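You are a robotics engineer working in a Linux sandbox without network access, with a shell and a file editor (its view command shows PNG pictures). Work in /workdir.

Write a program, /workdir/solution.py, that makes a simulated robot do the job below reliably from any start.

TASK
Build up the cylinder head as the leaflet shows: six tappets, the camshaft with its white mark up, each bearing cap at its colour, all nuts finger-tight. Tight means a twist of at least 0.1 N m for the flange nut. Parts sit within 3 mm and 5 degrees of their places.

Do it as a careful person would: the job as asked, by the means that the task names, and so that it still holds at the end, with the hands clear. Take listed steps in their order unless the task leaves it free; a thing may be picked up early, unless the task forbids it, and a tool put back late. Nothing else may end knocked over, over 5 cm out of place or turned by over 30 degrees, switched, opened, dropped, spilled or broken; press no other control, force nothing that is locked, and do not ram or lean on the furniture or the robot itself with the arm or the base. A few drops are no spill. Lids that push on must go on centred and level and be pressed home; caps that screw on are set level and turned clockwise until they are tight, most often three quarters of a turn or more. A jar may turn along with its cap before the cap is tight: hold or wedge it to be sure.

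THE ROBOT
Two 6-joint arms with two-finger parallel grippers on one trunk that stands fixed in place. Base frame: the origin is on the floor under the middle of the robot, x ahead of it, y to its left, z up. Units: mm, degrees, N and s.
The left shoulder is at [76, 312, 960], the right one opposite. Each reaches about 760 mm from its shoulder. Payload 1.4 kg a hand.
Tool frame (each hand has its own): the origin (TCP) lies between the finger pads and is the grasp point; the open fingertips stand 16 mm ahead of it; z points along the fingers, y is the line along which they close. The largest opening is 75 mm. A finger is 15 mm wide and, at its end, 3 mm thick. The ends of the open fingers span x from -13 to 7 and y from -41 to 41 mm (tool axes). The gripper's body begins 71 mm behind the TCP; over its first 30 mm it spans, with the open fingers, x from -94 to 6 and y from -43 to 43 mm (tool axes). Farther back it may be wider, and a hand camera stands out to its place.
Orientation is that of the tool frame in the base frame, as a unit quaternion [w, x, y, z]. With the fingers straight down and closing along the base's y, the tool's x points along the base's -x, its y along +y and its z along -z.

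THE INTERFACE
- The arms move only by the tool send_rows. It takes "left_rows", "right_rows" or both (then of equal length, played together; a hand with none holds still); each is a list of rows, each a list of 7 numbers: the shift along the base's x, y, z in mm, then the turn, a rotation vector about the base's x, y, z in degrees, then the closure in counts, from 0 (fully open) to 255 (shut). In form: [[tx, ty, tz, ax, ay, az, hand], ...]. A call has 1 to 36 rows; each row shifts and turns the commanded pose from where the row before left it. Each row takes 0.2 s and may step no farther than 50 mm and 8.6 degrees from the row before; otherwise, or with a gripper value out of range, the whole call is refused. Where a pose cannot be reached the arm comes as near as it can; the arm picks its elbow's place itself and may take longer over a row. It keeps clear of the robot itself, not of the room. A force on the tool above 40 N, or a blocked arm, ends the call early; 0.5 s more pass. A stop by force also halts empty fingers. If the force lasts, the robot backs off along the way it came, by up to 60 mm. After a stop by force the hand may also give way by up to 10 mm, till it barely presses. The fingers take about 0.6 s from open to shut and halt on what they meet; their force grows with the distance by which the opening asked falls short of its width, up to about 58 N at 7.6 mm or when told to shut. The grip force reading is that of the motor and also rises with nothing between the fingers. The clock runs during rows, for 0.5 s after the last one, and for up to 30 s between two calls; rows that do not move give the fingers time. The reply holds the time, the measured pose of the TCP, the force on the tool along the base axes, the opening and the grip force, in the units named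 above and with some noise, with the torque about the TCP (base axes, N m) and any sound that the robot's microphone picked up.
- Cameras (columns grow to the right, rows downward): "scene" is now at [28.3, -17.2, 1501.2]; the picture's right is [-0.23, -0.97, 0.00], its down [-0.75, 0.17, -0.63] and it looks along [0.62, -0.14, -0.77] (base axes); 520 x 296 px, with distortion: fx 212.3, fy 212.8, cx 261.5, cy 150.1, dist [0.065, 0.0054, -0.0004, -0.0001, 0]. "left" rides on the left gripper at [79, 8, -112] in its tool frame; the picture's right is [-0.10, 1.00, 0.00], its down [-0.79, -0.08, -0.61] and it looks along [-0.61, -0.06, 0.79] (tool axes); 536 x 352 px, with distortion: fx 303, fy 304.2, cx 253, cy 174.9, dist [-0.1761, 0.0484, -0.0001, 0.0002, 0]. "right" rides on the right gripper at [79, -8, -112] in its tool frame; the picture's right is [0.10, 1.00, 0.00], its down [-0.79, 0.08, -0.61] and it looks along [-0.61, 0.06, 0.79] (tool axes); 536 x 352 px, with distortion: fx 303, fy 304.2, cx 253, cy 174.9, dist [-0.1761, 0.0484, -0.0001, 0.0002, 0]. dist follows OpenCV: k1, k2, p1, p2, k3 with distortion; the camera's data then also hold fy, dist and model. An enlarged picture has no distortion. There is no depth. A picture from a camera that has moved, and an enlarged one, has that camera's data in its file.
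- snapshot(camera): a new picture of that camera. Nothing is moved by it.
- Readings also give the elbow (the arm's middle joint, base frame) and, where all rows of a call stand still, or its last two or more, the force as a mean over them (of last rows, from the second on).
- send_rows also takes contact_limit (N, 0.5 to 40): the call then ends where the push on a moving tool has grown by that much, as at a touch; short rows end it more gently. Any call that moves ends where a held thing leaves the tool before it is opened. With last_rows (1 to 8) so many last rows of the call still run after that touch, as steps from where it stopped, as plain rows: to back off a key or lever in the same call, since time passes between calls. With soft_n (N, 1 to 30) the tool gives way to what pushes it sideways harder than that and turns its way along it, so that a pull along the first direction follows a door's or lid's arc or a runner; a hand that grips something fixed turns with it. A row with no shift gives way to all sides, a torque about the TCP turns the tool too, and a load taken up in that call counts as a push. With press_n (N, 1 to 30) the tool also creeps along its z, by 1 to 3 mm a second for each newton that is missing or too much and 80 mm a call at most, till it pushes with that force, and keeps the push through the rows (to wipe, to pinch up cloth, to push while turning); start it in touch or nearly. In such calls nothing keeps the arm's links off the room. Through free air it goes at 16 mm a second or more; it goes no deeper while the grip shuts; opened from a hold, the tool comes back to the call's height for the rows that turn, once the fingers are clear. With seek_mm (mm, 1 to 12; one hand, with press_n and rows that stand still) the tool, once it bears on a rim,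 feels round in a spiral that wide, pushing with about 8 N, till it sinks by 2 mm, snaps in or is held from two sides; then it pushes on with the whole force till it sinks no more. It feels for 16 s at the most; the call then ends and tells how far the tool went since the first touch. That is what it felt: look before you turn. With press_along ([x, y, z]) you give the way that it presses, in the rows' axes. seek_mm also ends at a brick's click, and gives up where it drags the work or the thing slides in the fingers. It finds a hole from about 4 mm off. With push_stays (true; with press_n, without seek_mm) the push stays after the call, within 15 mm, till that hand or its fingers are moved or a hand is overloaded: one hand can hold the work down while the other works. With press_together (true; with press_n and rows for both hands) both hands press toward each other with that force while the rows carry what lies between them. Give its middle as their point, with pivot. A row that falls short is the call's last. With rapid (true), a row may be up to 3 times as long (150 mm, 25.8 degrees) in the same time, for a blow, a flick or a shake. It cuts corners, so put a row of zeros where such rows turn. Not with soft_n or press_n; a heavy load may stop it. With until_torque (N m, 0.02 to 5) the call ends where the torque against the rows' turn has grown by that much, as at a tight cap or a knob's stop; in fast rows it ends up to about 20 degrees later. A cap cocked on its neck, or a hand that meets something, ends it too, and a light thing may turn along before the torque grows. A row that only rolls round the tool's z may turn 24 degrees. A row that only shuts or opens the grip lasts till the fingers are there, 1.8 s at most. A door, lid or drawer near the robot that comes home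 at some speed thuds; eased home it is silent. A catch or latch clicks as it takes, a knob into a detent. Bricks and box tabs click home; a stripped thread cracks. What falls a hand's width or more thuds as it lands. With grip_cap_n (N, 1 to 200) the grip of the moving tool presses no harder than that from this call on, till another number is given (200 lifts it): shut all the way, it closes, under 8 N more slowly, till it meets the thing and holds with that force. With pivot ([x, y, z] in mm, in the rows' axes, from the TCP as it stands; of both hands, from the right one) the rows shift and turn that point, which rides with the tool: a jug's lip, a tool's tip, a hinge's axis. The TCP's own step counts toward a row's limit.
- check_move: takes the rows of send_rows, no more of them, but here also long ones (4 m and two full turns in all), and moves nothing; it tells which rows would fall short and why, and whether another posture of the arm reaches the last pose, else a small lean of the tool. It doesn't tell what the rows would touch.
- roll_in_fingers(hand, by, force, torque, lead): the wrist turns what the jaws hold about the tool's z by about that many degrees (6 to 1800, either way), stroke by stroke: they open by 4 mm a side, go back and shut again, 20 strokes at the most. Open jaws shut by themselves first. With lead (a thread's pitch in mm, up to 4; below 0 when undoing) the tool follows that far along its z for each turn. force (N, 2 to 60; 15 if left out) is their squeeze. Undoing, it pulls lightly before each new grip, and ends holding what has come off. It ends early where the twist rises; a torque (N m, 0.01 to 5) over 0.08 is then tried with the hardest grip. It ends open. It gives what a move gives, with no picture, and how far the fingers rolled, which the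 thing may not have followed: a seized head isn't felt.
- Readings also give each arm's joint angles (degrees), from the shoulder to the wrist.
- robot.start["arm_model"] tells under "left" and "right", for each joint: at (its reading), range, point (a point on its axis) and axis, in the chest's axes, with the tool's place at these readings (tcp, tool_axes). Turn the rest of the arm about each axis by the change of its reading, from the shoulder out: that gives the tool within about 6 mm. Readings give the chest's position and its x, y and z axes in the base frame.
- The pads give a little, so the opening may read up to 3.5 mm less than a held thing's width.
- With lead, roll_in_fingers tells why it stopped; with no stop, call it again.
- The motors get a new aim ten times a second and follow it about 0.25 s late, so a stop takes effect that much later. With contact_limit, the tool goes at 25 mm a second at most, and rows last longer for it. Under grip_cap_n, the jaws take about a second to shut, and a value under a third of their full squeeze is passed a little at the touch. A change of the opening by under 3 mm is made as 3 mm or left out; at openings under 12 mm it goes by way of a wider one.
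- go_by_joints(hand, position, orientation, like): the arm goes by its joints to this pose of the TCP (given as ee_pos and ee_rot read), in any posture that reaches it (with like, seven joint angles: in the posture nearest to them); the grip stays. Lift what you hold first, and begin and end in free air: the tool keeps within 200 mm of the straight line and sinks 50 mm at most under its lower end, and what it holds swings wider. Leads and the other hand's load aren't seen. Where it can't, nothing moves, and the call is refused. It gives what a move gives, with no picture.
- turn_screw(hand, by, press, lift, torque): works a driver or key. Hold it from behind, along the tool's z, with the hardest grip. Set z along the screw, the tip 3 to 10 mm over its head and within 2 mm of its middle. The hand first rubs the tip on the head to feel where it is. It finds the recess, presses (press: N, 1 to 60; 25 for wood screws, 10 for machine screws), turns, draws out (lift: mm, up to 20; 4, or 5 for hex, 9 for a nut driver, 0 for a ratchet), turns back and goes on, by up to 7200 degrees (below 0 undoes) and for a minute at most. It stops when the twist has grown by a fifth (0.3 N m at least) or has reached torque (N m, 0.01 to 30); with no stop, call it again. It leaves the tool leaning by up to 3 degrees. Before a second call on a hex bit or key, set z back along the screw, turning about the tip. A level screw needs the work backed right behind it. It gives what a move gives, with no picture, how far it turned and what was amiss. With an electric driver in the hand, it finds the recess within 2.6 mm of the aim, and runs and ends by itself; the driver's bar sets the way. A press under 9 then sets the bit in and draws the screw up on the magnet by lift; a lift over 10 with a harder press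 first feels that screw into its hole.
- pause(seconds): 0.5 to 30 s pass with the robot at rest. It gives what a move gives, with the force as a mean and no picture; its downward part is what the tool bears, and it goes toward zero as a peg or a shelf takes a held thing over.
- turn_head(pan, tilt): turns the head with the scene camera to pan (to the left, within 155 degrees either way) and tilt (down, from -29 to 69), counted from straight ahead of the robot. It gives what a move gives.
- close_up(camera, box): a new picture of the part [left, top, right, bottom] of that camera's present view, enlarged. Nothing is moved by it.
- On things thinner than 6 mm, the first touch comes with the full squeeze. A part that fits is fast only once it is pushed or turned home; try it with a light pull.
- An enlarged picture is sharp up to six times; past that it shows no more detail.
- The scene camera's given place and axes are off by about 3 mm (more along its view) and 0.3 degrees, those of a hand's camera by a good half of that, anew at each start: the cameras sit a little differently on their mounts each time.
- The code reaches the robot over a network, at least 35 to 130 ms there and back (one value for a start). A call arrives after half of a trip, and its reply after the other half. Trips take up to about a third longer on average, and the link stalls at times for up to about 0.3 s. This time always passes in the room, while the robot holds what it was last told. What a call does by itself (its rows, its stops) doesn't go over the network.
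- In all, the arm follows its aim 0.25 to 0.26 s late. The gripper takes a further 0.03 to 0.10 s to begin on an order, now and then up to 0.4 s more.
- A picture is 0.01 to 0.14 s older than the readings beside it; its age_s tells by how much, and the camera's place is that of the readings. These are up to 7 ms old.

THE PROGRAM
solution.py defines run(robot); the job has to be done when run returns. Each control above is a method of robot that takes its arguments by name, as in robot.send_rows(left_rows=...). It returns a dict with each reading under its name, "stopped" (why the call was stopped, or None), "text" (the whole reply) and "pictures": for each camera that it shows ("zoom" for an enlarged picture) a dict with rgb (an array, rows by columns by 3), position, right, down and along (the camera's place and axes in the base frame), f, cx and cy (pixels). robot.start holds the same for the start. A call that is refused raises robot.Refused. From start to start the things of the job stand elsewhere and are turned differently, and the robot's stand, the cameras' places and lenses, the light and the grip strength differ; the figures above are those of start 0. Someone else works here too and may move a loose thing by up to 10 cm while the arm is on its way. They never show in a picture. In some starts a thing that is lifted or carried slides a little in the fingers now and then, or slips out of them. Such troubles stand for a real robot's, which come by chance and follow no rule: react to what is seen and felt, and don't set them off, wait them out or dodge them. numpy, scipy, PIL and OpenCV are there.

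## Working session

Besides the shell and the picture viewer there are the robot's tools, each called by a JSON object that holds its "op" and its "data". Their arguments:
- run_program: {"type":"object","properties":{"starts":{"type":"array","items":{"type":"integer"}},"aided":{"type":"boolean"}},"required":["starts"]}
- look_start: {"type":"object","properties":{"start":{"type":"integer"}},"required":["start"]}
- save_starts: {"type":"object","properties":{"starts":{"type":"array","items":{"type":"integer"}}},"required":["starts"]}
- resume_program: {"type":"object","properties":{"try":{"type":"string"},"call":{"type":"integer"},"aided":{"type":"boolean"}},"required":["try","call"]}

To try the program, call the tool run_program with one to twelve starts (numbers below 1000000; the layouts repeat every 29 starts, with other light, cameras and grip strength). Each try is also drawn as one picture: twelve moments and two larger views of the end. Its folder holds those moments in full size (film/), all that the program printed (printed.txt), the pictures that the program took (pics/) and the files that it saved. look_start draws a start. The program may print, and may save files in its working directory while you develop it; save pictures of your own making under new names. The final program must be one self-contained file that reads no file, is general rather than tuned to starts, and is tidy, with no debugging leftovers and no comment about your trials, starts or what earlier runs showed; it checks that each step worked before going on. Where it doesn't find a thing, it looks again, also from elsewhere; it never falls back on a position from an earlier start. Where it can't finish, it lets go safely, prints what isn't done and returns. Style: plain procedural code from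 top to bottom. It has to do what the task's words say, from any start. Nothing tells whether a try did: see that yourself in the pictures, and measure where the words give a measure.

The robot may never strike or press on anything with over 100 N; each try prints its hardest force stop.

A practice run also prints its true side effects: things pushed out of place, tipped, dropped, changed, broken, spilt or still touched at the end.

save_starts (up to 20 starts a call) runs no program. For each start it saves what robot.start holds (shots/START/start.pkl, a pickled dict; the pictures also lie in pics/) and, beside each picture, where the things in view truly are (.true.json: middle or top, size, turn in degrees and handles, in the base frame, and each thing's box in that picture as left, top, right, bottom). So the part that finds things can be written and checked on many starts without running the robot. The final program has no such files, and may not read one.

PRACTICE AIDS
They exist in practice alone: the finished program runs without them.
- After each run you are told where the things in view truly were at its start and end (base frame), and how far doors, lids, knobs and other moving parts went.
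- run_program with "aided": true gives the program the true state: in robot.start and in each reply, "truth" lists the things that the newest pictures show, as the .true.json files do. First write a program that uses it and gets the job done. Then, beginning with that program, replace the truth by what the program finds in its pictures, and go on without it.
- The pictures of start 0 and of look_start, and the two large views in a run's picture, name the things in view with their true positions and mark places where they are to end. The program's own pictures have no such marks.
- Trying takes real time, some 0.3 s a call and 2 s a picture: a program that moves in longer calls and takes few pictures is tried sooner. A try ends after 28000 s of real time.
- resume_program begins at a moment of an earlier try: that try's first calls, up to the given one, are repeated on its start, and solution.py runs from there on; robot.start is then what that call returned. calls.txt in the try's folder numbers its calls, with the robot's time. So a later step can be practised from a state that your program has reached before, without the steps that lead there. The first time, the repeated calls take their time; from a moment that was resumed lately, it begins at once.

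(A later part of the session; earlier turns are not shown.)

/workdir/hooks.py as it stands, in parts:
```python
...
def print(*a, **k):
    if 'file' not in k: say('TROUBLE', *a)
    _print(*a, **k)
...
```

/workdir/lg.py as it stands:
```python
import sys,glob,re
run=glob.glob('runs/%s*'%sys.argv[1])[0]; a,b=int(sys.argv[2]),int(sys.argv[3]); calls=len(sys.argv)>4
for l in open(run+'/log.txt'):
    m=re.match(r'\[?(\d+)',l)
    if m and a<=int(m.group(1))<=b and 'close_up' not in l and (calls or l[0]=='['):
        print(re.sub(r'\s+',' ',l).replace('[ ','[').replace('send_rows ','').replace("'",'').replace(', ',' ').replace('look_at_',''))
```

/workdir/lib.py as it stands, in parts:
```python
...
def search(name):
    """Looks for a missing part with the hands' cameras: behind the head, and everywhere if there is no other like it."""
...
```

View /workdir/runs/041_start167/film.png

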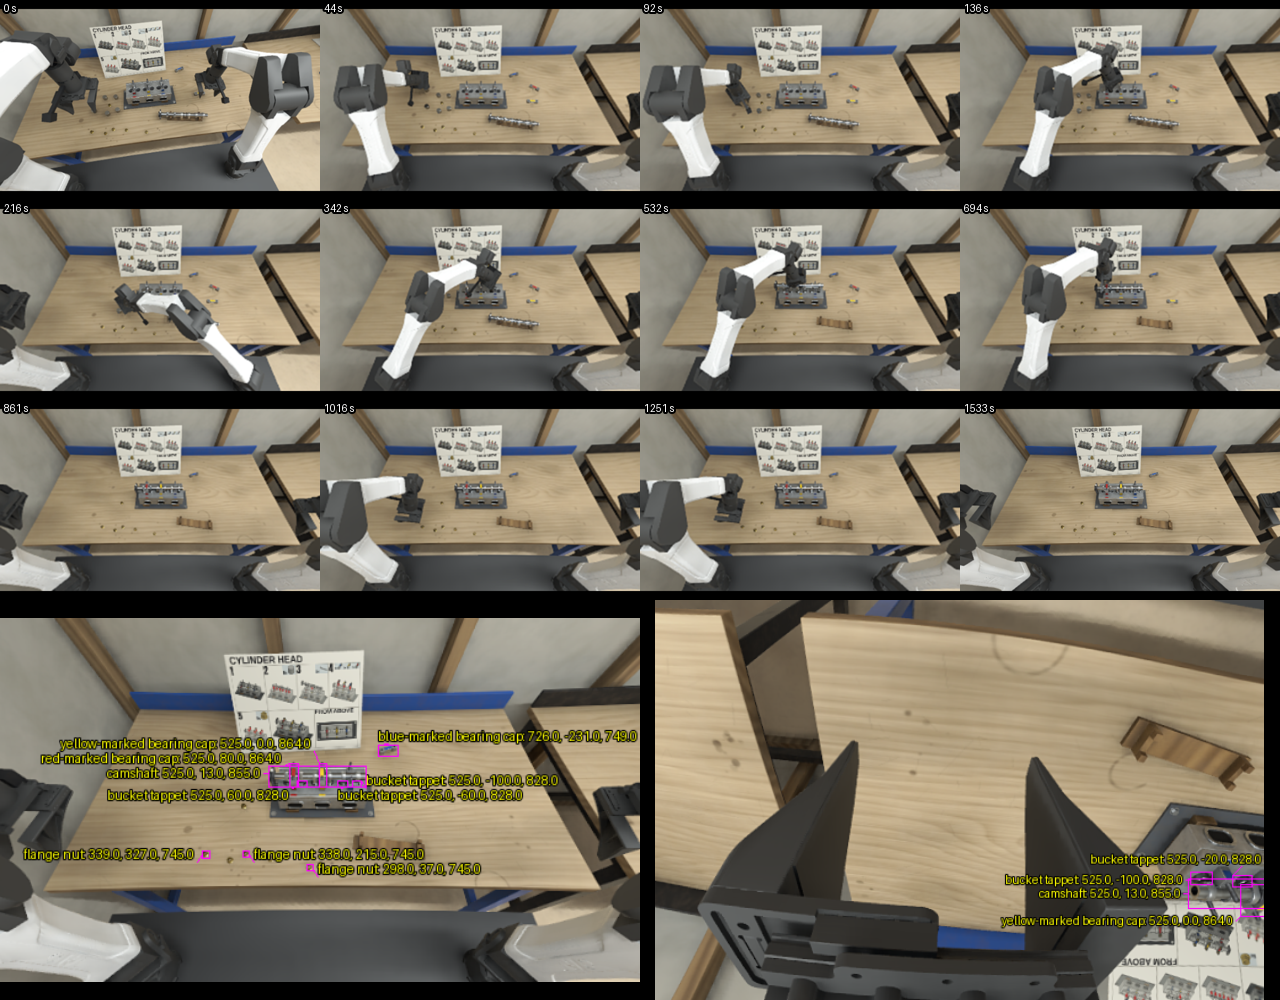

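```bash
cd /workdir; for d in runs/041_* runs/035_*; do echo $d $(grep -h " lead " $d/say.txt | awk '{print $3}' | sort -n | tail -6); done 2>/dev/null | grep start; C=330 ./py lg.py 041_start148 626 637 c; C=330 ./py lg.py 041_start145 1269 1274 c;  C=330 ./py lg.py 041_start145 1874 1879 c
```

```text
runs/041_start145 66 67 67 68 71 92
runs/041_start146 29 30 33 33 40 40
runs/041_start148 48 49 51 52 53 70
runs/041_start151 61 61 61 66 67 67
runs/041_start156 27 27 27 28 29 30
runs/041_start160 62 64 65 67 67 70
runs/041_start164 52 53 53 56 63 63
runs/041_start167 46 46 47 48 50 58
runs/035_start116 67 67 67 73 76 76
runs/035_start121 48 48 48 54 58 64
runs/035_start122 51 53 53 55 61 62
runs/035_start129 58 58 60 60 60 60
runs/035_start131 56 57 57 57 58 62
runs/035_start132 17 26 33 36 36 39
runs/035_start137 32 34 34 37 56 62
runs/035_start138 43 43 43 49 50 57
626 {right_rows: 32 grip_cap_n: 40 until_torque: 0.2} t 1206.5 ([544.6 21.2 905.2] [-4.9 -6.1 -1.2] [0.02 0.01 0.05] 0.0 6.3 [42 54 0 50 47 131 60]) [] 
627 {right_rows: 20} t 1211.8 ([558.1 9.0 914.0] [-6.3 0.3 0.2] [0.02 -0.04 -0.05] 27.9 0.0 [23 59 0 40 54 45 -61]) [] 
[628] sight right 0 0.13 [0. 0. 0. -0. 0. -0.] chi 0.0 q [23. 59. 40. 54. 45. -61.] 
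[628] nut_height 44.4 
629 {right_rows: 17} t 1216.0 ([550.7 1.5 913.0] [-4.2 -0.9 -1.3] [-0.01 -0.01 -0.05] 27.9 0.0 [22 59 0 39 57 45 -62]) [] 
[629] nudge [-0.28 0. 0. 3.14 1.6 0. ] [-0.54 0.21 -1.1 3.89 -0.11 -0.4 ] 
630 {right_rows: 17} t 1220.0 ([553.7 4.7 922.0] [-7.1 -2.6 -1.2] [0.0 -0.01 -0.01] 27.9 0.1 [23 59 0 37 58 48 -62]) [] 
[630] nudge [0.92 0. 0. 0.32 4.22 0. ] [0.93 -0.32 -1.95 0.86 2.9 -0.31] 
[630] settle 6.28 [26.14 -2.09 78.7 ] 
631 {right_rows: 32 grip_cap_n: 40 until_torque: 0.2} t 1227.7 ([545.1 21.9 904.6] [-4.0 -5.7 -1.1] [0.08 0.02 0.05] 0.0 0.0 [42 55 0 49 47 131 60]) [] 
632 {right_rows: 20} t 1229.1 ([551.7 31.8 909.4] [3.7 2.2 1.0] [0.02 0.03 0.02] 27.9 0.0 [42 55 0 49 45 130 61]) [] 
[632] TROUBLE At the nut: the right arm did not get there: out of reach 
633 {right_rows: 1} t 1230.5 ([554.7 37.2 911.9] [0.0 0.1 0.1] [0.01 -0.06 0.0] 41.9 0.1 [42 55 0 49 43 130 61]) [] 
[633] TROUBLE While clearing away: the right arm did not get there: out of reach 
634 {right_rows: 1} t 1231.5 ([557.1 41.9 913.9] [-0.1 0.4 -1.4] [0.05 -0.1 0.02] 55.6 0.0 [42 55 0 49 42 130 61]) [] 
[634] set_fingers 55.6 
635 {right_rows: 5} t 1233.1 ([540.2 24.5 919.8] [-1.3 -1.8 -2.0] [0.11 0.03 0.0] 55.9 0.0 [42 50 0 55 43 129 61]) [] 
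636 {right_rows: 1} t 1234.0 ([518.5 3.4 895.2] [4.2 4.2 0.3] [0.01 0.02 -0.02] 55.9 0.1 [42 47 0 64 43 130 61]) [] 
637 {right_rows: 20} t 1238.6 ([211.1 -520.2 1007.6] [3.0 -1.7 2.3] [-0.06 -0.01 -0.05] 55.9 0.1 [-48 3 0 95 80 92 -48]) [] 
1269 {left_rows: 14 grip_cap_n: 40 until_torque: 0.2} t 2752.3 ([633.1 26.5 895.9] [-3.4 2.4 -4.0] [0.03 -0.09 -0.06] 17.3 34.3 [29 50 0 67 10 108 20]) [stops so far: 1 stopped in row 9 (left hand): the torque grew by the amount asked; the commanded pose is now the measured one] 
1270 {left_rows: 6} t 2754.3 ([648.3 17.3 914.5] [-4.5 4.6 -1.1] [0.0 -0.07 -0.11] 28.1 0.4 [33 70 0 25 41 131 43]) [stops so far: 1] 
[1271] sight left 0 0.09 [0. 0. 0. 0. 0. 0.] chi 0.0 q [33. 70. 25. 41. 131. 43.] 
[1271] nut_height 44.1 
1272 {left_rows: 17} t 2758.4 ([647.5 25.1 907.8] [0.3 0.6 -0.6] [0.0 -0.03 -0.03] 28.1 0.0 [33 75 0 15 48 133 43]) [stops so far: 1] 
[1272] nudge [0. 0. 2.51 0. 0.94 0. ] [0. 5.33 -9.79 6.6 1.99 0.68] 
1273 {left_rows: 19} t 2759.6 ([635.6 12.1 928.3] [-0.3 0.3 1.0] [0.03 0.06 -0.05] 28.1 0.0 [38 76 0 14 45 149 44]) [stops so far: 1] 
[1273] TROUBLE At the nut: the left arm did not get there: out of reach 
1274 {left_rows: 1} t 2760.6 ([635.7 14.2 929.2] [-1.1 0.5 2.3] [0.01 0.09 -0.05] 42.1 0.1 [38 76 0 14 44 150 44]) [stops so far: 1] 
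[1274] set_fingers 42.1 
1874 {right_rows: 32 grip_cap_n: 40 until_torque: 0.2} t 4297.9 ([596.7 -131.5 894.3] [-2.6 -0.2 -1.2] [0.03 -0.03 -0.08] 14.4 30.4 [15 38 0 82 16 78 -16]) [stops so far: 1 stopped in row 14 (right hand): the torque grew by the amount asked; the commanded pose is now the measured one] 
1875 {right_rows: 10} t 4300.8 ([601.8 -132.4 893.9] [-8.1 -0.3 -0.6] [-0.04 -0.06 -0.05] 28.4 0.0 [9 66 0 27 69 48 -68]) [stops so far: 1] 
[1876] sight right 0 0.55 [-1.7 0.8 -1.3 -0. 0.4 0.2] chi 12.7 q [9. 66. 27. 69. 48. -68.] 
[1876] nut_height 43.9 
1877 {right_rows: 17} t 4305.0 ([601.5 -134.6 898.9] [1.4 0.0 0.2] [-0.04 0.0 0.0] 28.4 0.0 [8 69 0 20 74 47 -70]) [stops so far: 1] 
[1877] nudge [-0.7 0. 0. -0.3 -1.47 -0.93] [-0.65 3.41 -7.78 5.42 -1.33 -2.1 ] 
1878 {right_rows: 17} t 4308.5 ([598.7 -131.8 891.9] [0.2 0.2 -0.2] [-0.03 0.05 -0.02] 28.4 0.0 [8 73 0 14 78 46 -70]) [stops so far: 1] 
[1878] TROUBLE At the nut: the right arm did not get there: out of reach 
1879 {right_rows: 1} t 4309.5 ([602.9 -130.6 893.1] [0.6 0.9 -0.4] [-0.02 0.04 -0.04] 42.5 0.0 [8 73 0 13 77 46 -70]) [stops so far: 1] 
[1879] set_fingers 42.5 
```

```bash
cd /workdir; grep -n "TROUBLE\|stroke_for\|nut_height" runs/041_start164/say.txt | awk '{printf "%s %s %s %s %s %s %s | ", $1,$2,$3,$4,$5,$6,$7} /stroke_for|TROUBLE/{print ""}' | sed 's/[0-9]*:\[/[/g; s/nut_height //g; s/  */ /g' | cut -c1-900
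```

```text
[213] TROUBLE At the tappet: the tappet | 
[591] stroke_for ===== right 45 87 -32 | 
[595] 51.2 | [597] 51.3 | [606] 50.0 | [613] 48.7 | [621] 47.4 | [628] 46.2 | [635] 45.0 | [638] 44.6 | [641] 44.2 | [644] 43.8 | [647] 43.8 | [652] 43.7 | [693] stroke_for ===== right 20 90 -30 | 
[697] 51.2 | [699] 51.4 | [708] 49.6 | [715] 48.4 | [722] 47.1 | [729] 45.8 | [734] 45.1 | [737] 44.7 | [740] 44.3 | [743] 43.9 | [746] 43.4 | [749] 43.5 | [754] 43.5 | [791] stroke_for ===== left 38 -40 -90 | 
[796] 51.5 | [798] 51.2 | [818] 50.2 | [833] 49.1 | [848] 49.0 | [863] 46.6 | [878] 46.8 | [893] 44.2 | [896] 44.0 | [901] 43.9 | [906] 43.8 | [956] stroke_for ===== left 20 30 -30 | 
[961] 51.4 | [963] 50.7 | [978] 49.0 | [991] 48.1 | [1015] 47.1 | [1037] 47.3 | [1061] 47.3 | [1084] 47.3 | [1109] 47.4 | [1133] 47.4 | [1158] 47.4 | [1180] 47.4 | [1204] 47.5 | [1228] 47.0 | [1240] TROUBLE At the nut: the nut | 
[1247] stroke_for ===== left 20 30 -30 | 
[1252] 47.9 | [1254] 48.2 | [1274] 45.9 | [1291] 45.6 | [1305] 44.7 | [1308] 44.6 | [1311] 44.1 | [1314] 44.6 | [1317] 44.3 | [1320] 43.9 | [1323] 43.7 | [1326] 43.3 | [1329] 43.9 | [1332] 42.9 | [1335] 43.2 | [1377] stroke_for ===== right 30 80 -40 | 
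[1382] 51.1 | [1384] 51.1 | [1392] 49.8 | [1399] 48.4 | [1406] 47.2 | [1413] 46.0 | [1420] 45.0 | [1423] 44.3 | [1426] 44.2 | [1429] 43.7 | [1432] 43.8 | [1435] 44.0 | [1473] stroke_for ===== right 10 80 -40 | 
[1478] 51.3 | [1480] 51.4 | [1487] 49.9 | [1495] 48.8 | [1505] 47.4 | [1515] 46.1 | [1522] 45.0 | [1525] 44.7 | [1528] 44.2 | [1531] 43.8 | [1534] 43.5 | [1539] 43.7 | [1545] TROUBLE The head is built up | 
```

```bash
cd /workdir; C=250 ./py lg.py 041_start164 976 1045 c | cut -c1-200 | sed 's/grip_cap_n: 40//; s/left_rows: //' 
```

```text
976 {12 } t 1977.7 ([498.6 26.9 900.2] [6.4 -4.1 1.2] [0.03 0.06 0.07] 15.2 38.1 [31 47 0 57 54 89 3]) [] 
977 {12} t 1980.8 ([496.4 23.4 899.7] [-6.4 4.3 -1.3] [-0.08 -0.01 -0.04] 28.1 0.1 [33 57 0 38 74 106 63]) [] 
[978] sight left 0 0.31 [0. 0. 0. -0. 0. -0.] chi 0.0 q [33. 57. 38. 74. 106. 63.] 
[978] nut_height 49.0 
[978] settle 0.38 [-27.49 79.19 66.64] 
979 {12 } t 1984.4 ([498.5 27.3 903.7] [4.0 -2.7 3.2] [0.12 0.07 0.06] 12.1 32.6 [31 47 0 57 54 89 3]) [] 
980 {12} t 1987.6 ([496.1 23.9 899.4] [-6.7 5.2 -1.8] [-0.05 -0.01 -0.05] 28.1 0.1 [33 57 0 38 74 107 63]) [] 
[980] settle 0.53 [-27.78 79.78 66.36] 
981 {12 } t 1991.2 ([499.1 26.5 901.8] [3.4 -3.0 1.2] [0.09 0.03 0.06] 15.6 35.0 [31 46 0 58 53 89 3]) [] 
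982 {12} t 1994.5 ([497.4 23.1 897.4] [-2.6 2.8 -0.8] [-0.02 0.04 -0.05] 28.5 0.1 [33 58 0 37 75 106 63]) [] 
[982] settle 0.97 [-26.53 78.98 64.36] 
983 {12 } t 1998.1 ([499.1 26.8 899.0] [5.7 -4.6 1.2] [-0.06 0.05 0.05] 14.8 36.8 [31 47 0 57 53 89 3]) [] 
984 {12} t 2001.2 ([496.9 22.8 897.4] [-6.7 5.2 -0.7] [-0.03 0.03 -0.03] 27.7 0.1 [34 58 0 36 76 107 63]) [] 
[984] settle 0.87 [-26.97 78.67 64.43] 
985 {12 } t 2004.6 ([498.8 26.9 899.2] [3.6 -3.8 -1.6] [0.09 0.06 0.08] 15.6 36.7 [31 47 0 58 53 89 3]) [] 
986 {12} t 2007.8 ([498.0 22.7 897.6] [-6.6 4.8 -1.1] [-0.05 -0.02 -0.04] 27.7 0.0 [33 59 0 35 76 106 63]) [] 
[986] settle 0.72 [-25.93 78.57 64.63] 
987 {12 } t 2011.1 ([499.3 26.6 899.3] [6.9 -3.2 1.3] [0.0 0.07 0.08] 15.6 35.6 [31 47 0 58 53 89 3]) [] 
988 {12} t 2014.3 ([497.2 23.2 897.4] [-5.5 5.4 -2.0] [-0.06 -0.01 -0.08] 27.7 0.0 [33 58 0 36 75 107 63]) [] 
[988] settle 0.72 [-26.64 79.08 64.43] 
989 {12 } t 2017.6 ([499.0 26.8 900.4] [6.4 -3.8 1.9] [0.0 0.1 0.06] 14.8 36.3 [31 47 0 58 53 89 3]) [] 
990 {12} t 2020.6 ([497.6 22.1 895.1] [-6.7 5.1 -1.5] [-0.06 -0.01 -0.08] 27.7 0.1 [33 59 0 35 76 106 63]) [] 
[991] sight left 0 0.37 [0. 0. 0. 0. -0. 0.] chi 0.0 q [33. 59. 35. 76. 106. 63.] 
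[991] nut_height 48.1 
992 {17} t 2024.8 ([498.1 25.4 895.9] [1.7 -1.2 1.4] [0.02 0.06 0.02] 27.7 0.0 [33 58 0 37 75 106 62]) [] 
[992] nudge [0. -0.48 0. 0. 0. -0.83] [0. -1.1 1.93 -1.17 0.09 -0.79] 
993 {17} t 2028.8 ([496.6 26.1 893.2] [-0.2 0.9 -0.4] [-0.01 0.04 -0.05] 27.7 0.5 [33 57 0 39 74 106 63]) [] 
[993] nudge [0. -0.38 0. 0. 0. 0.69] [-0.01 -0.79 2.08 -1.04 0. 0.71] 
[993] settle 2.48 [-28.47 79.9 60.29] 
994 {11 } t 2032.2 ([496.9 28.2 896.5] [2.2 -1.8 0.3] [0.04 0.08 0.08] 15.6 35.7 [31 47 0 58 53 89 3]) [] 
995 {12} t 2035.3 ([497.3 22.9 896.1] [-5.6 4.5 -1.6] [-0.02 0.0 -0.05] 27.7 0.1 [33 58 0 36 75 106 63]) [] 
996 {17} t 2039.4 ([498.2 25.4 896.6] [-5.5 3.4 -0.7] [-0.05 -0.05 0.0] 27.7 0.1 [33 57 0 39 74 106 63]) [] 
[996] nudge [0. -0.34 0. 0. 0. 0.13] [-0.01 -1.13 2.05 -1.25 0. 0.3 ] 
997 {17} t 2043.4 ([498.5 25.0 886.0] [2.3 -1.7 -0.2] [-0.06 -0.04 -0.01] 27.7 0.2 [33 57 0 41 72 106 63]) [] 
[997] nudge [0. 0. 0. -0.47 0. -0.8 ] [0. 0.13 2.15 -2.14 0. -0.63] 
[997] settle 5.21 [-26.37 79.12 53.03] 
998 {11 } t 2046.4 ([492.9 29.6 889.2] [5.6 -4.2 0.0] [-0.02 0.01 0.57] 21.4 38.6 [31 48 0 58 54 89 6]) [] 
999 {12} t 2049.3 ([496.3 23.7 894.3] [-7.2 6.2 -1.7] [-0.04 0.0 -0.05] 28.5 0.1 [33 58 0 37 75 106 63]) [] 
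1000 {17} t 2053.3 ([496.3 26.7 893.3] [-5.7 3.0 -0.7] [0.0 -0.03 -0.01] 28.5 0.1 [33 57 0 39 74 106 64]) [] 
[1000] nudge [0. -0.51 0. 0. 0. 1.21] [-0.02 -0.93 1.99 -0.9 0. 1.11] 
1001 {5} t 2054.9 ([496.1 26.8 892.7] [-2.9 1.5 -1.1] [0.01 -0.03 0.03] 28.5 0.0 [33 56 0 41 73 106 64]) [] 
[1001] nudge [0. -0.6 0. -0.54 0. 0. ] [-0.02 -1.02 2.1 -1.49 0. 0. ] 
[1001] settle 2.58 [-28.95 80.49 59.74] 
1002 {12 } t 2058.4 ([497.2 27.9 896.8] [6.0 -4.0 0.0] [0.06 0.1 0.08] 15.6 35.5 [31 47 0 57 54 89 3]) [] 
1003 {12} t 2061.6 ([498.3 23.2 892.1] [-5.7 4.7 -1.8] [-0.09 -0.01 -0.06] 27.7 0.2 [33 59 0 36 75 106 63]) [] 
1004 {17} t 2065.6 ([497.9 25.8 898.4] [-2.9 2.2 -0.5] [-0.06 0.0 0.02] 27.7 0.1 [33 57 0 39 74 106 63]) [] 
[1004] nudge [0. -0.76 0. 0.25 -0.32 0. ] [-0.04 -2.22 2.82 -1.36 -0.19 0.3 ] 
[1004] settle 0.38 [-27.24 79.69 65.38] 
1005 {11 } t 2068.8 ([498.5 27.2 900.1] [6.8 -3.8 2.1] [-0.01 0.1 0.08] 14.8 35.8 [31 47 0 57 53 89 3]) [] 
1006 {12} t 2072.0 ([497.0 22.9 891.3] [-6.5 5.3 -1.1] [-0.07 -0.02 -0.03] 27.7 0.1 [34 58 0 37 75 107 63]) [] 
1007 {17} t 2075.9 ([496.7 26.4 894.3] [-4.4 3.2 -1.2] [-0.02 -0.01 0.03] 27.7 0.1 [33 56 0 40 73 107 63]) [] 
[1007] nudge [0. -0.81 0. 0. 0. -0.26] [-0.01 -1.88 2.9 -1.51 0. -0.18] 
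1008 {17} t 2079.9 ([496.9 25.7 892.0] [4.7 -3.7 4.3] [0.01 -0.01 -0.03] 27.7 0.0 [33 56 0 42 72 106 63]) [] 
[1008] nudge [0. -0.44 0. -0.4 0. 0.42] [0. -0.65 1.79 -1.47 0. 0.4 ] 
[1008] settle 2.62 [-28.06 79.62 58.99] 
1009 {12 } t 2083.3 ([497.2 27.6 896.5] [5.6 -4.8 1.8] [0.06 0.04 0.11] 16.0 35.3 [31 47 0 57 54 89 3]) [] 
1010 {12} t 2086.6 ([496.6 23.0 892.2] [-6.4 5.3 -1.8] [-0.05 0.01 -0.05] 27.7 0.1 [33 58 0 37 75 107 63]) [] 
1011 {17} t 2090.6 ([497.8 24.9 887.8] [-0.5 0.7 0.9] [-0.04 -0.05 0.0] 27.7 0.0 [33 57 0 40 72 106 64]) [] 
[1011] nudge [0. -0.69 0. 0. 0. 0.21] [-0.01 -1.02 2.97 -2.24 0. 0.31] 
1012 {17} t 2094.6 ([497.8 25.6 887.3] [-0.9 -0.3 -1.8] [-0.03 -0.05 0.04] 27.7 0.0 [33 56 0 42 71 106 63]) [] 
[1012] nudge [0. -1.19 0. 0. 0. -0.8 ] [-0.05 -1.13 2.31 -1.76 0. -0.71] 
[1012] settle 4.4 [-27.06 79.72 54.25] 
1013 {11 } t 2097.6 ([492.5 29.7 888.8] [5.7 -4.8 0.2] [-0.01 -0.01 0.6] 21.1 38.7 [31 48 0 58 54 89 6]) [] 
1014 {12} t 2100.6 ([497.7 23.5 892.0] [-5.7 5.9 -2.1] [-0.05 -0.04 -0.04] 28.1 0.1 [33 58 0 37 75 106 63]) [] 
[1015] sight left 0 0.36 [0. 0. 0. -0. -0. 0.] chi 0.0 q [33. 58. 37. 75. 106. 63.] 
[1015] nut_height 47.1 
1016 {17} t 2104.7 ([497.2 25.1 887.5] [-1.7 0.4 -1.6] [-0.04 -0.03 0.01] 28.1 0.2 [33 57 0 40 72 106 62]) [] 
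[1016] nudge [0. -0.72 0. 0. -0.36 -0.55] [-0.01 -1.26 3.42 -2.39 -0.52 -0.62] 
1017 {17} t 2108.7 ([496.9 25.0 884.8] [4.4 -2.2 0.5] [0.01 0.0 -0.02] 28.1 0.2 [33 56 0 42 70 106 62]) [] 
[1017] nudge [0. -1.23 0. 0. 0.1 0. ] [-0.01 -0.99 2.51 -1.9 -0.11 0. ] 
```

```bash
cd /workdir; grep stroke_for runs/041_start148/say.txt | head -1; C=250 ./py lg.py 041_start148 580 625 c | cut -c1-200 | sed 's/grip_cap_n: 40//; s/right_rows: //'; sed -n 1,12p tmp/v.py
```

```text
[535] stroke_for ===== right 45 92 -27
580 {22 } t 1029.9 ([539.4 15.8 899.8] [-5.3 -5.6 0.4] [-0.06 0.06 0.05] 14.4 39.0 [41 58 0 42 56 129 61]) [] 
581 {20} t 1034.9 ([551.2 -0.4 904.2] [-7.9 -1.2 -0.8] [0.01 0.0 -0.04] 28.3 0.0 [23 58 0 42 56 46 -61]) [] 
[582] sight right 0 0.44 [-0.8 -0.1 -1.1 -0.1 0.2 0. ] chi 2.8 q [23. 59. 42. 56. 46. -61.] 
[582] nut_height 46.7 
583 {17} t 1039.2 ([554.0 1.9 915.0] [-0.2 0.0 -0.2] [0.01 -0.01 -0.02] 28.3 0.1 [22 58 0 40 56 44 -62]) [] 
[583] nudge [-0.48 0. 0. -0.36 -1.52 -0.7 ] [-0.46 -0.23 -1.1 0. -1.8 -0.6 ] 
584 {17} t 1043.2 ([551.2 -1.8 905.8] [-4.7 -1.8 -1.0] [-0.02 -0.04 -0.02] 28.3 0.1 [23 58 0 41 56 49 -61]) [] 
[584] nudge [0.96 0. 0. 1.07 4.18 0.78] [0.91 -0.24 0.79 0.71 4.47 0.7 ] 
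[584] settle 0.81 [23.61 -8.8 62.87] 
585 {21 } t 1048.4 ([538.9 15.7 900.5] [-6.4 -5.9 0.4] [-0.03 0.09 0.08] 12.1 38.7 [41 58 0 41 56 129 61]) [] 
586 {21} t 1053.4 ([555.1 2.1 910.4] [-7.8 -2.9 -0.1] [0.01 -0.03 -0.08] 27.9 0.1 [23 58 0 42 54 46 -61]) [] 
587 {17} t 1057.4 ([552.2 1.1 907.9] [-2.1 -1.1 -0.3] [0.0 -0.02 0.0] 28.1 0.0 [23 58 0 41 56 48 -61]) [] 
[587] nudge [0.22 0. 0. 1.23 1.44 0.48] [0.31 0.1 -0.44 1.25 1.61 0.48] 
[587] settle 0.77 [24.91 -5.82 65.16] 
588 {21 } t 1063.0 ([540.1 15.1 901.8] [-6.2 -5.3 -0.2] [0.0 -0.08 0.07] 12.0 40.8 [41 58 0 42 56 129 61]) [] 
589 {22} t 1068.3 ([550.5 -2.5 903.6] [-8.9 -3.0 -0.9] [-0.03 -0.01 -0.02] 27.9 0.0 [22 57 0 45 53 46 -61]) [] 
590 {17} t 1072.3 ([552.5 1.3 902.1] [1.4 0.7 1.0] [-0.03 0.03 0.04] 27.9 0.1 [23 57 0 45 52 46 -60]) [] 
[590] nudge [0. 0. 0. -0.88 -0.51 1.03] [0. 0.56 -0.32 -1.1 -0.61 0.92] 
591 {17} t 1076.3 ([552.0 -1.3 905.6] [-2.0 -0.7 -0.4] [0.07 0.0 0.01] 27.9 0.1 [22 57 0 45 52 44 -60]) [] 
[591] nudge [-0.78 0. 0. 0.24 -2.62 0. ] [-0.88 -0.09 0.11 0.21 -2.5 0. ] 
[591] settle 0.65 [25.38 -7.48 62.91] 
592 {21 } t 1081.5 ([540.1 15.6 900.6] [-5.9 -6.7 -0.6] [-0.02 0.08 0.07] 12.1 39.3 [41 59 0 40 57 129 61]) [] 
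593 {22} t 1086.7 ([550.4 -2.1 904.7] [-8.7 -2.8 -1.1] [0.01 -0.06 -0.01] 27.9 0.0 [23 57 0 44 54 47 -61]) [] 
[594] sight right 0 0.44 [-1.1 -0.2 -1.5 -0.2 0.3 -0. ] chi 5.4 q [23. 57. 44. 54. 47. -61.] 
[594] nut_height 45.4 
595 {17} t 1091.0 ([551.1 0.9 902.7] [-0.1 0.1 -0.3] [0.01 -0.05 0.02] 27.9 0.1 [23 57 0 45 53 46 -62]) [] 
[595] nudge [-0.24 0. 0. -0.86 -1.05 0. ] [-0.17 0.38 0.19 -0.88 -1.21 -0.38] 
596 {17} t 1095.0 ([551.8 -1.2 904.1] [-0.6 -0.5 0.1] [0.01 -0.02 0.03] 27.9 0.0 [22 57 0 45 52 44 -61]) [] 
[596] nudge [-0.75 0. 0. -0.35 -2.44 0. ] [-0.79 0.02 0.36 -0.36 -2.21 0. ] 
[596] settle 1.12 [24.42 -7.63 60.49] 
597 {22 } t 1100.6 ([540.4 15.2 899.8] [-5.6 -7.2 -0.1] [0.04 -0.05 0.08] 12.1 40.1 [40 58 0 42 56 128 61]) [] 
598 {22} t 1105.8 ([553.6 -1.5 908.5] [-8.5 -2.6 -1.2] [0.01 -0.05 -0.05] 28.1 0.1 [23 58 0 42 55 47 -61]) [] 
[599] sight right 0 0.12 [0. 0. 0. -0. 0. 0.] chi 0.0 q [23. 58. 42. 55. 47. -61.] 
[599] nut_height 48.3 
[599] settle 0.49 [25.85 -7.16 65.38] 
600 {22 } t 1111.7 ([538.7 15.7 904.2] [-5.9 -6.8 0.5] [0.0 0.03 0.08] 12.0 31.6 [41 58 0 41 57 128 61]) [] 
601 {20} t 1116.5 ([553.1 0.1 908.3] [-8.4 -1.2 -1.0] [-0.01 -0.03 -0.09] 27.9 0.1 [23 57 0 43 54 47 -61]) [] 
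[601] settle 0.44 [25.34 -5.63 65.16] 
602 {22 } t 1122.1 ([539.5 15.8 902.5] [-5.8 -5.7 0.5] [-0.04 0.08 0.07] 12.0 38.7 [41 59 0 40 57 129 61]) [] 
603 {22} t 1127.3 ([551.7 -0.7 906.1] [-8.3 -2.2 -1.3] [-0.04 0.0 -0.07] 27.9 0.0 [23 57 0 44 54 47 -61]) [] 
[603] settle 0.47 [24. -6.39 63.05] 
604 {22 } t 1132.7 ([538.7 15.8 899.9] [-4.6 -6.6 0.5] [-0.03 0.08 0.37] 12.3 39.7 [41 58 0 42 56 128 60]) [] 
605 {21} t 1137.9 ([547.7 -3.4 901.7] [-8.6 -2.0 -1.8] [-0.07 -0.03 -0.06] 28.3 0.0 [23 57 0 45 54 47 -61]) [] 
[606] sight right 0 0.17 [0. 0. 0. 0. 0. 0.] chi 0.0 q [23. 57. 45. 54. 47. -61.] 
[606] nut_height 47.0 
607 {17} t 1142.2 ([551.6 -0.1 904.1] [-2.0 -0.9 -0.9] [0.0 0.0 -0.03] 28.3 0.0 [22 57 0 45 52 45 -61]) [] 
[607] nudge [-0.37 0. 0. -1.55 -1.73 0. ] [-0.46 -0.03 0.53 -2.06 -1.94 -0. ] 
[607] settle 1.0 [24.71 -6.6 61.22] 
608 {21 } t 1145.4 ([544.3 3.5 918.1] [0.0 -0.6 -0.5] [0.02 -0.03 -0.03] 0.0 21.5 [28 37 0 81 14 70 -18]) [stopped in row 7 (right hand): the held thing left the tool; the co
609 {8} t 1147.8 ([558.6 4.4 920.4] [-8.4 -1.1 -0.4] [-0.02 0.02 -0.01] 27.9 0.0 [23 59 0 38 57 46 -61]) [] 
610 {17} t 1151.8 ([547.6 0.2 906.1] [-1.7 -0.3 -2.1] [0.01 -0.03 -0.02] 27.9 0.1 [24 60 0 37 60 52 -61]) [] 
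[610] nudge [1.32 0. 0. 2.62 6.01 1.36] [1.44 0.46 -0.39 3.54 5.77 0.7 ] 
611 {17} t 1155.8 ([551.4 1.0 912.2] [4.4 1.4 1.0] [-0.01 0.04 -0.02] 27.9 0.1 [24 60 0 36 60 53 -60]) [] 
[611] nudge [0. 0. 0. -1.29 0.31 1.34] [0. 0.1 -1.31 -0.01 0.31 0.91] 
[611] settle 2.27 [23.33 -6.3 69.41] 
612 {22 } t 1160.8 ([542.7 14.5 913.6] [2.5 2.0 0.4] [-0.05 0.02 -0.06] 0.0 2.4 [38 40 0 76 20 113 28]) [stopped in row 18 (right hand): the held thing left the tool; the com
613 {16} t 1164.8 ([548.8 -2.1 903.4] [-8.7 -2.0 -1.3] [-0.01 -0.01 -0.03] 27.9 0.1 [23 56 0 46 53 46 -62]) [] 
614 {17} t 1168.8 ([551.5 1.0 911.4] [2.2 0.9 0.2] [0.03 0.02 0.0] 27.9 0.1 [23 57 0 44 53 46 -62]) [] 
[614] nudge [-0.21 0. 0. -1.2 -0.65 1.43] [-0.16 0.2 -1.65 0.35 -0.82 0.22] 
615 {17} t 1172.8 ([551.6 0.7 911.9] [-2.3 -0.8 -1.2] [0.02 -0.04 -0.02] 27.9 0.0 [23 56 0 44 54 49 -61]) [] 
[615] nudge [0.72 0. 0. 0.19 3.2 1.73] [0.75 -0.18 -0.7 0.79 3.09 0.77] 
[615] settle 2.23 [24.43 -6.19 68.98] 
616 {21 } t 1176.0 ([538.6 9.6 921.5] [1.2 1.2 1.3] [-0.05 0.0 0.05] 0.0 0.1 [32 34 0 86 8 88 0]) [stopped in row 11 (right hand): the held thing left the tool; the commanded
617 {11} t 1179.1 ([549.9 -2.6 901.0] [-8.1 -2.0 -1.0] [0.01 -0.01 -0.05] 27.9 0.1 [23 56 0 47 52 47 -60]) [] 
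[618] sight right 0 0.39 [0. 0. 0. -0. 0. 0.] chi 0.0 q [23. 56. 47. 52. 47. -59.] 
[618] nut_height 44.8 
619 {17} t 1183.3 ([547.9 -0.9 904.2] [-4.5 -1.6 -1.0] [0.05 0.0 0.04] 27.9 0.0 [22 56 0 47 51 44 -60]) [] 
[619] nudge [-0.59 0. 0. -0.69 -2.69 -1.09] [-0.67 -0.21 0.64 -0.5 -3.1 -0.4 ] 
620 {17} t 1187.3 ([552.9 -0.0 902.4] [1.7 0.4 -0.8] [0.03 0.0 0.0] 27.9 0.1 [22 56 0 48 49 44 -60]) [] 
[620] nudge [0. 0. 0. -0.7 0. -0.9] [0. 0.15 0.49 -1.79 0. -0.6 ] 
from dv import *
import sys
run=glob.glob('runs/%s*'%sys.argv[1])[0]; ns=[int(a) for a in sys.argv[3:]]; cols=int(sys.argv[2])
have=sorted(int(f[-8:-4]) for f in glob.glob(run+'/my/*.pkl'))
ns=[min(have,key=lambda k:abs(k-n)) for n in ns]
mont([draw(myview(run+"/my/%04d.pkl"%n),(),min(1.3,3/cols),n) for n in ns],'tmp/a.png',cols)
```

```bash
cd /workdir; ./py tmp/v.py 041_start164 3 963 991 1037 1084 1180 1274;  C=250 ./py lg.py 041_start164 1062 1110 c | grep -v "nudge\|rows: 17\|rows: 5" | cut -c1-130 | sed 's/grip_cap_n: 40//; s/left_rows: //' | head -24; cat > tmp/g1.py <<'EOF'
import glob,re,collections
import numpy as np
G=[];H=[]
for f in sorted(glob.glob('runs/0[34][135]_start*/log.txt')):
    for l in open(f):
        if 'send_rows' in l and "'grip_cap_n': 40" in l and not re.search(r"_rows': 1,",l):
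            m=re.search(r'\], ([\d.]+), ([\d.]+), \[',l); (G if 'torque grew' in l else H).append(float(m[1]))
b=[-1,5,11,12.6,13.5,14.6,15.4,16.3,17,18,30]
print(b); print(np.histogram(G,b)[0]); print(np.histogram(H,b)[0])
EOF
./py tmp/g1.py
```

```text
[1063] settle 6.7 [-28.63 79.7 48.81] 
1064 {11 } t 2258.4 ([500.0 26.3 883.8] [3.6 -5.0 -0.3] [0.3 -0.04 1.12] 22.6 38.0 [31 48 0 58 52 90 8]) 
1065 {11} t 2261.1 ([496.9 21.3 890.6] [-6.9 5.4 -1.2] [-0.01 -0.01 -0.06] 27.7 0.1 [34 58 0 37 74 107 63]) [] 
[1067] settle 6.12 [-28.94 79.27 50.03] 
1068 {11 } t 2272.2 ([490.6 30.3 884.5] [4.6 -4.7 1.2] [-0.04 0.02 0.54] 21.1 36.7 [31 48 0 58 54 89 6]) 
1069 {12} t 2275.2 ([497.3 22.7 890.1] [-6.9 5.4 -2.3] [-0.05 0.0 -0.02] 28.1 0.2 [34 58 0 38 74 107 63]) [] 
[1071] settle 6.09 [-28.39 79.44 49.89] 
1072 {11 } t 2286.6 ([490.3 30.6 884.2] [3.0 -2.5 -0.2] [-0.06 -0.07 0.51] 21.1 36.0 [31 48 0 58 54 89 5]
1073 {12} t 2289.6 ([499.1 21.8 889.9] [-4.5 3.7 -0.7] [-0.04 0.02 -0.05] 28.1 0.0 [34 59 0 36 74 107 63]) [] 
[1074] settle 6.75 [-27.74 79.44 48.05] 
1075 {11 } t 2296.6 ([491.7 29.9 882.3] [6.1 -4.3 0.9] [-0.05 0.07 0.69] 21.8 36.4 [31 48 0 59 53 89 6]) 
1076 {11} t 2299.8 ([497.6 21.1 889.9] [-1.6 1.3 0.5] [-0.08 -0.04 -0.07] 28.1 0.0 [34 59 0 36 75 107 63]) [] 
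[1077] settle 7.24 [-28.28 79.07 46.64] 
1078 {11 } t 2306.9 ([491.4 29.5 880.8] [5.0 -5.3 0.8] [-0.16 0.04 0.73] 21.8 37.5 [31 48 0 59 53 89 7]) 
1079 {11} t 2310.1 ([496.3 22.3 890.0] [-7.1 5.9 -2.1] [-0.02 0.0 -0.07] 28.1 0.0 [34 58 0 38 74 107 63]) [] 
[1081] settle 6.0 [-28.36 79.58 49.67] 
1082 {11 } t 2321.3 ([492.1 29.5 883.7] [6.6 -5.6 0.6] [-0.06 0.07 0.63] 21.8 36.2 [31 48 0 58 54 89 6]) 
1083 {12} t 2324.3 ([498.1 22.5 889.1] [-6.2 5.0 -2.1] [-0.09 -0.01 -0.04] 28.1 0.0 [33 59 0 36 75 106 63]) [] 
[1084] sight left 0 0.42 [-0. 0.7 0. 0.1 0. 0.1] chi 1.6 q [33. 59. 36. 75. 106. 63.] 
[1084] nut_height 47.3 
[1086] settle 7.37 [-29.04 79.81 47.15] 
1087 {11 } t 2335.3 ([489.9 30.1 881.9] [3.5 -4.0 0.2] [-0.14 0.01 0.65] 21.1 37.8 [31 48 0 58 54 89 6]) 
1088 {12} t 2338.3 ([496.2 21.6 890.0] [-6.6 5.6 -0.5] [-0.09 0.03 -0.01] 28.5 0.0 [34 58 0 38 74 107 63]) [] 
[1090] settle 6.97 [-29.25 79.57 47.91] 
[-1, 5, 11, 12.6, 13.5, 14.6, 15.4, 16.3, 17, 18, 30]
[  0   3 201  21  13   2   0   0   2   1]
[  88    1 1288   52  607  629  275    0    0   61]
```

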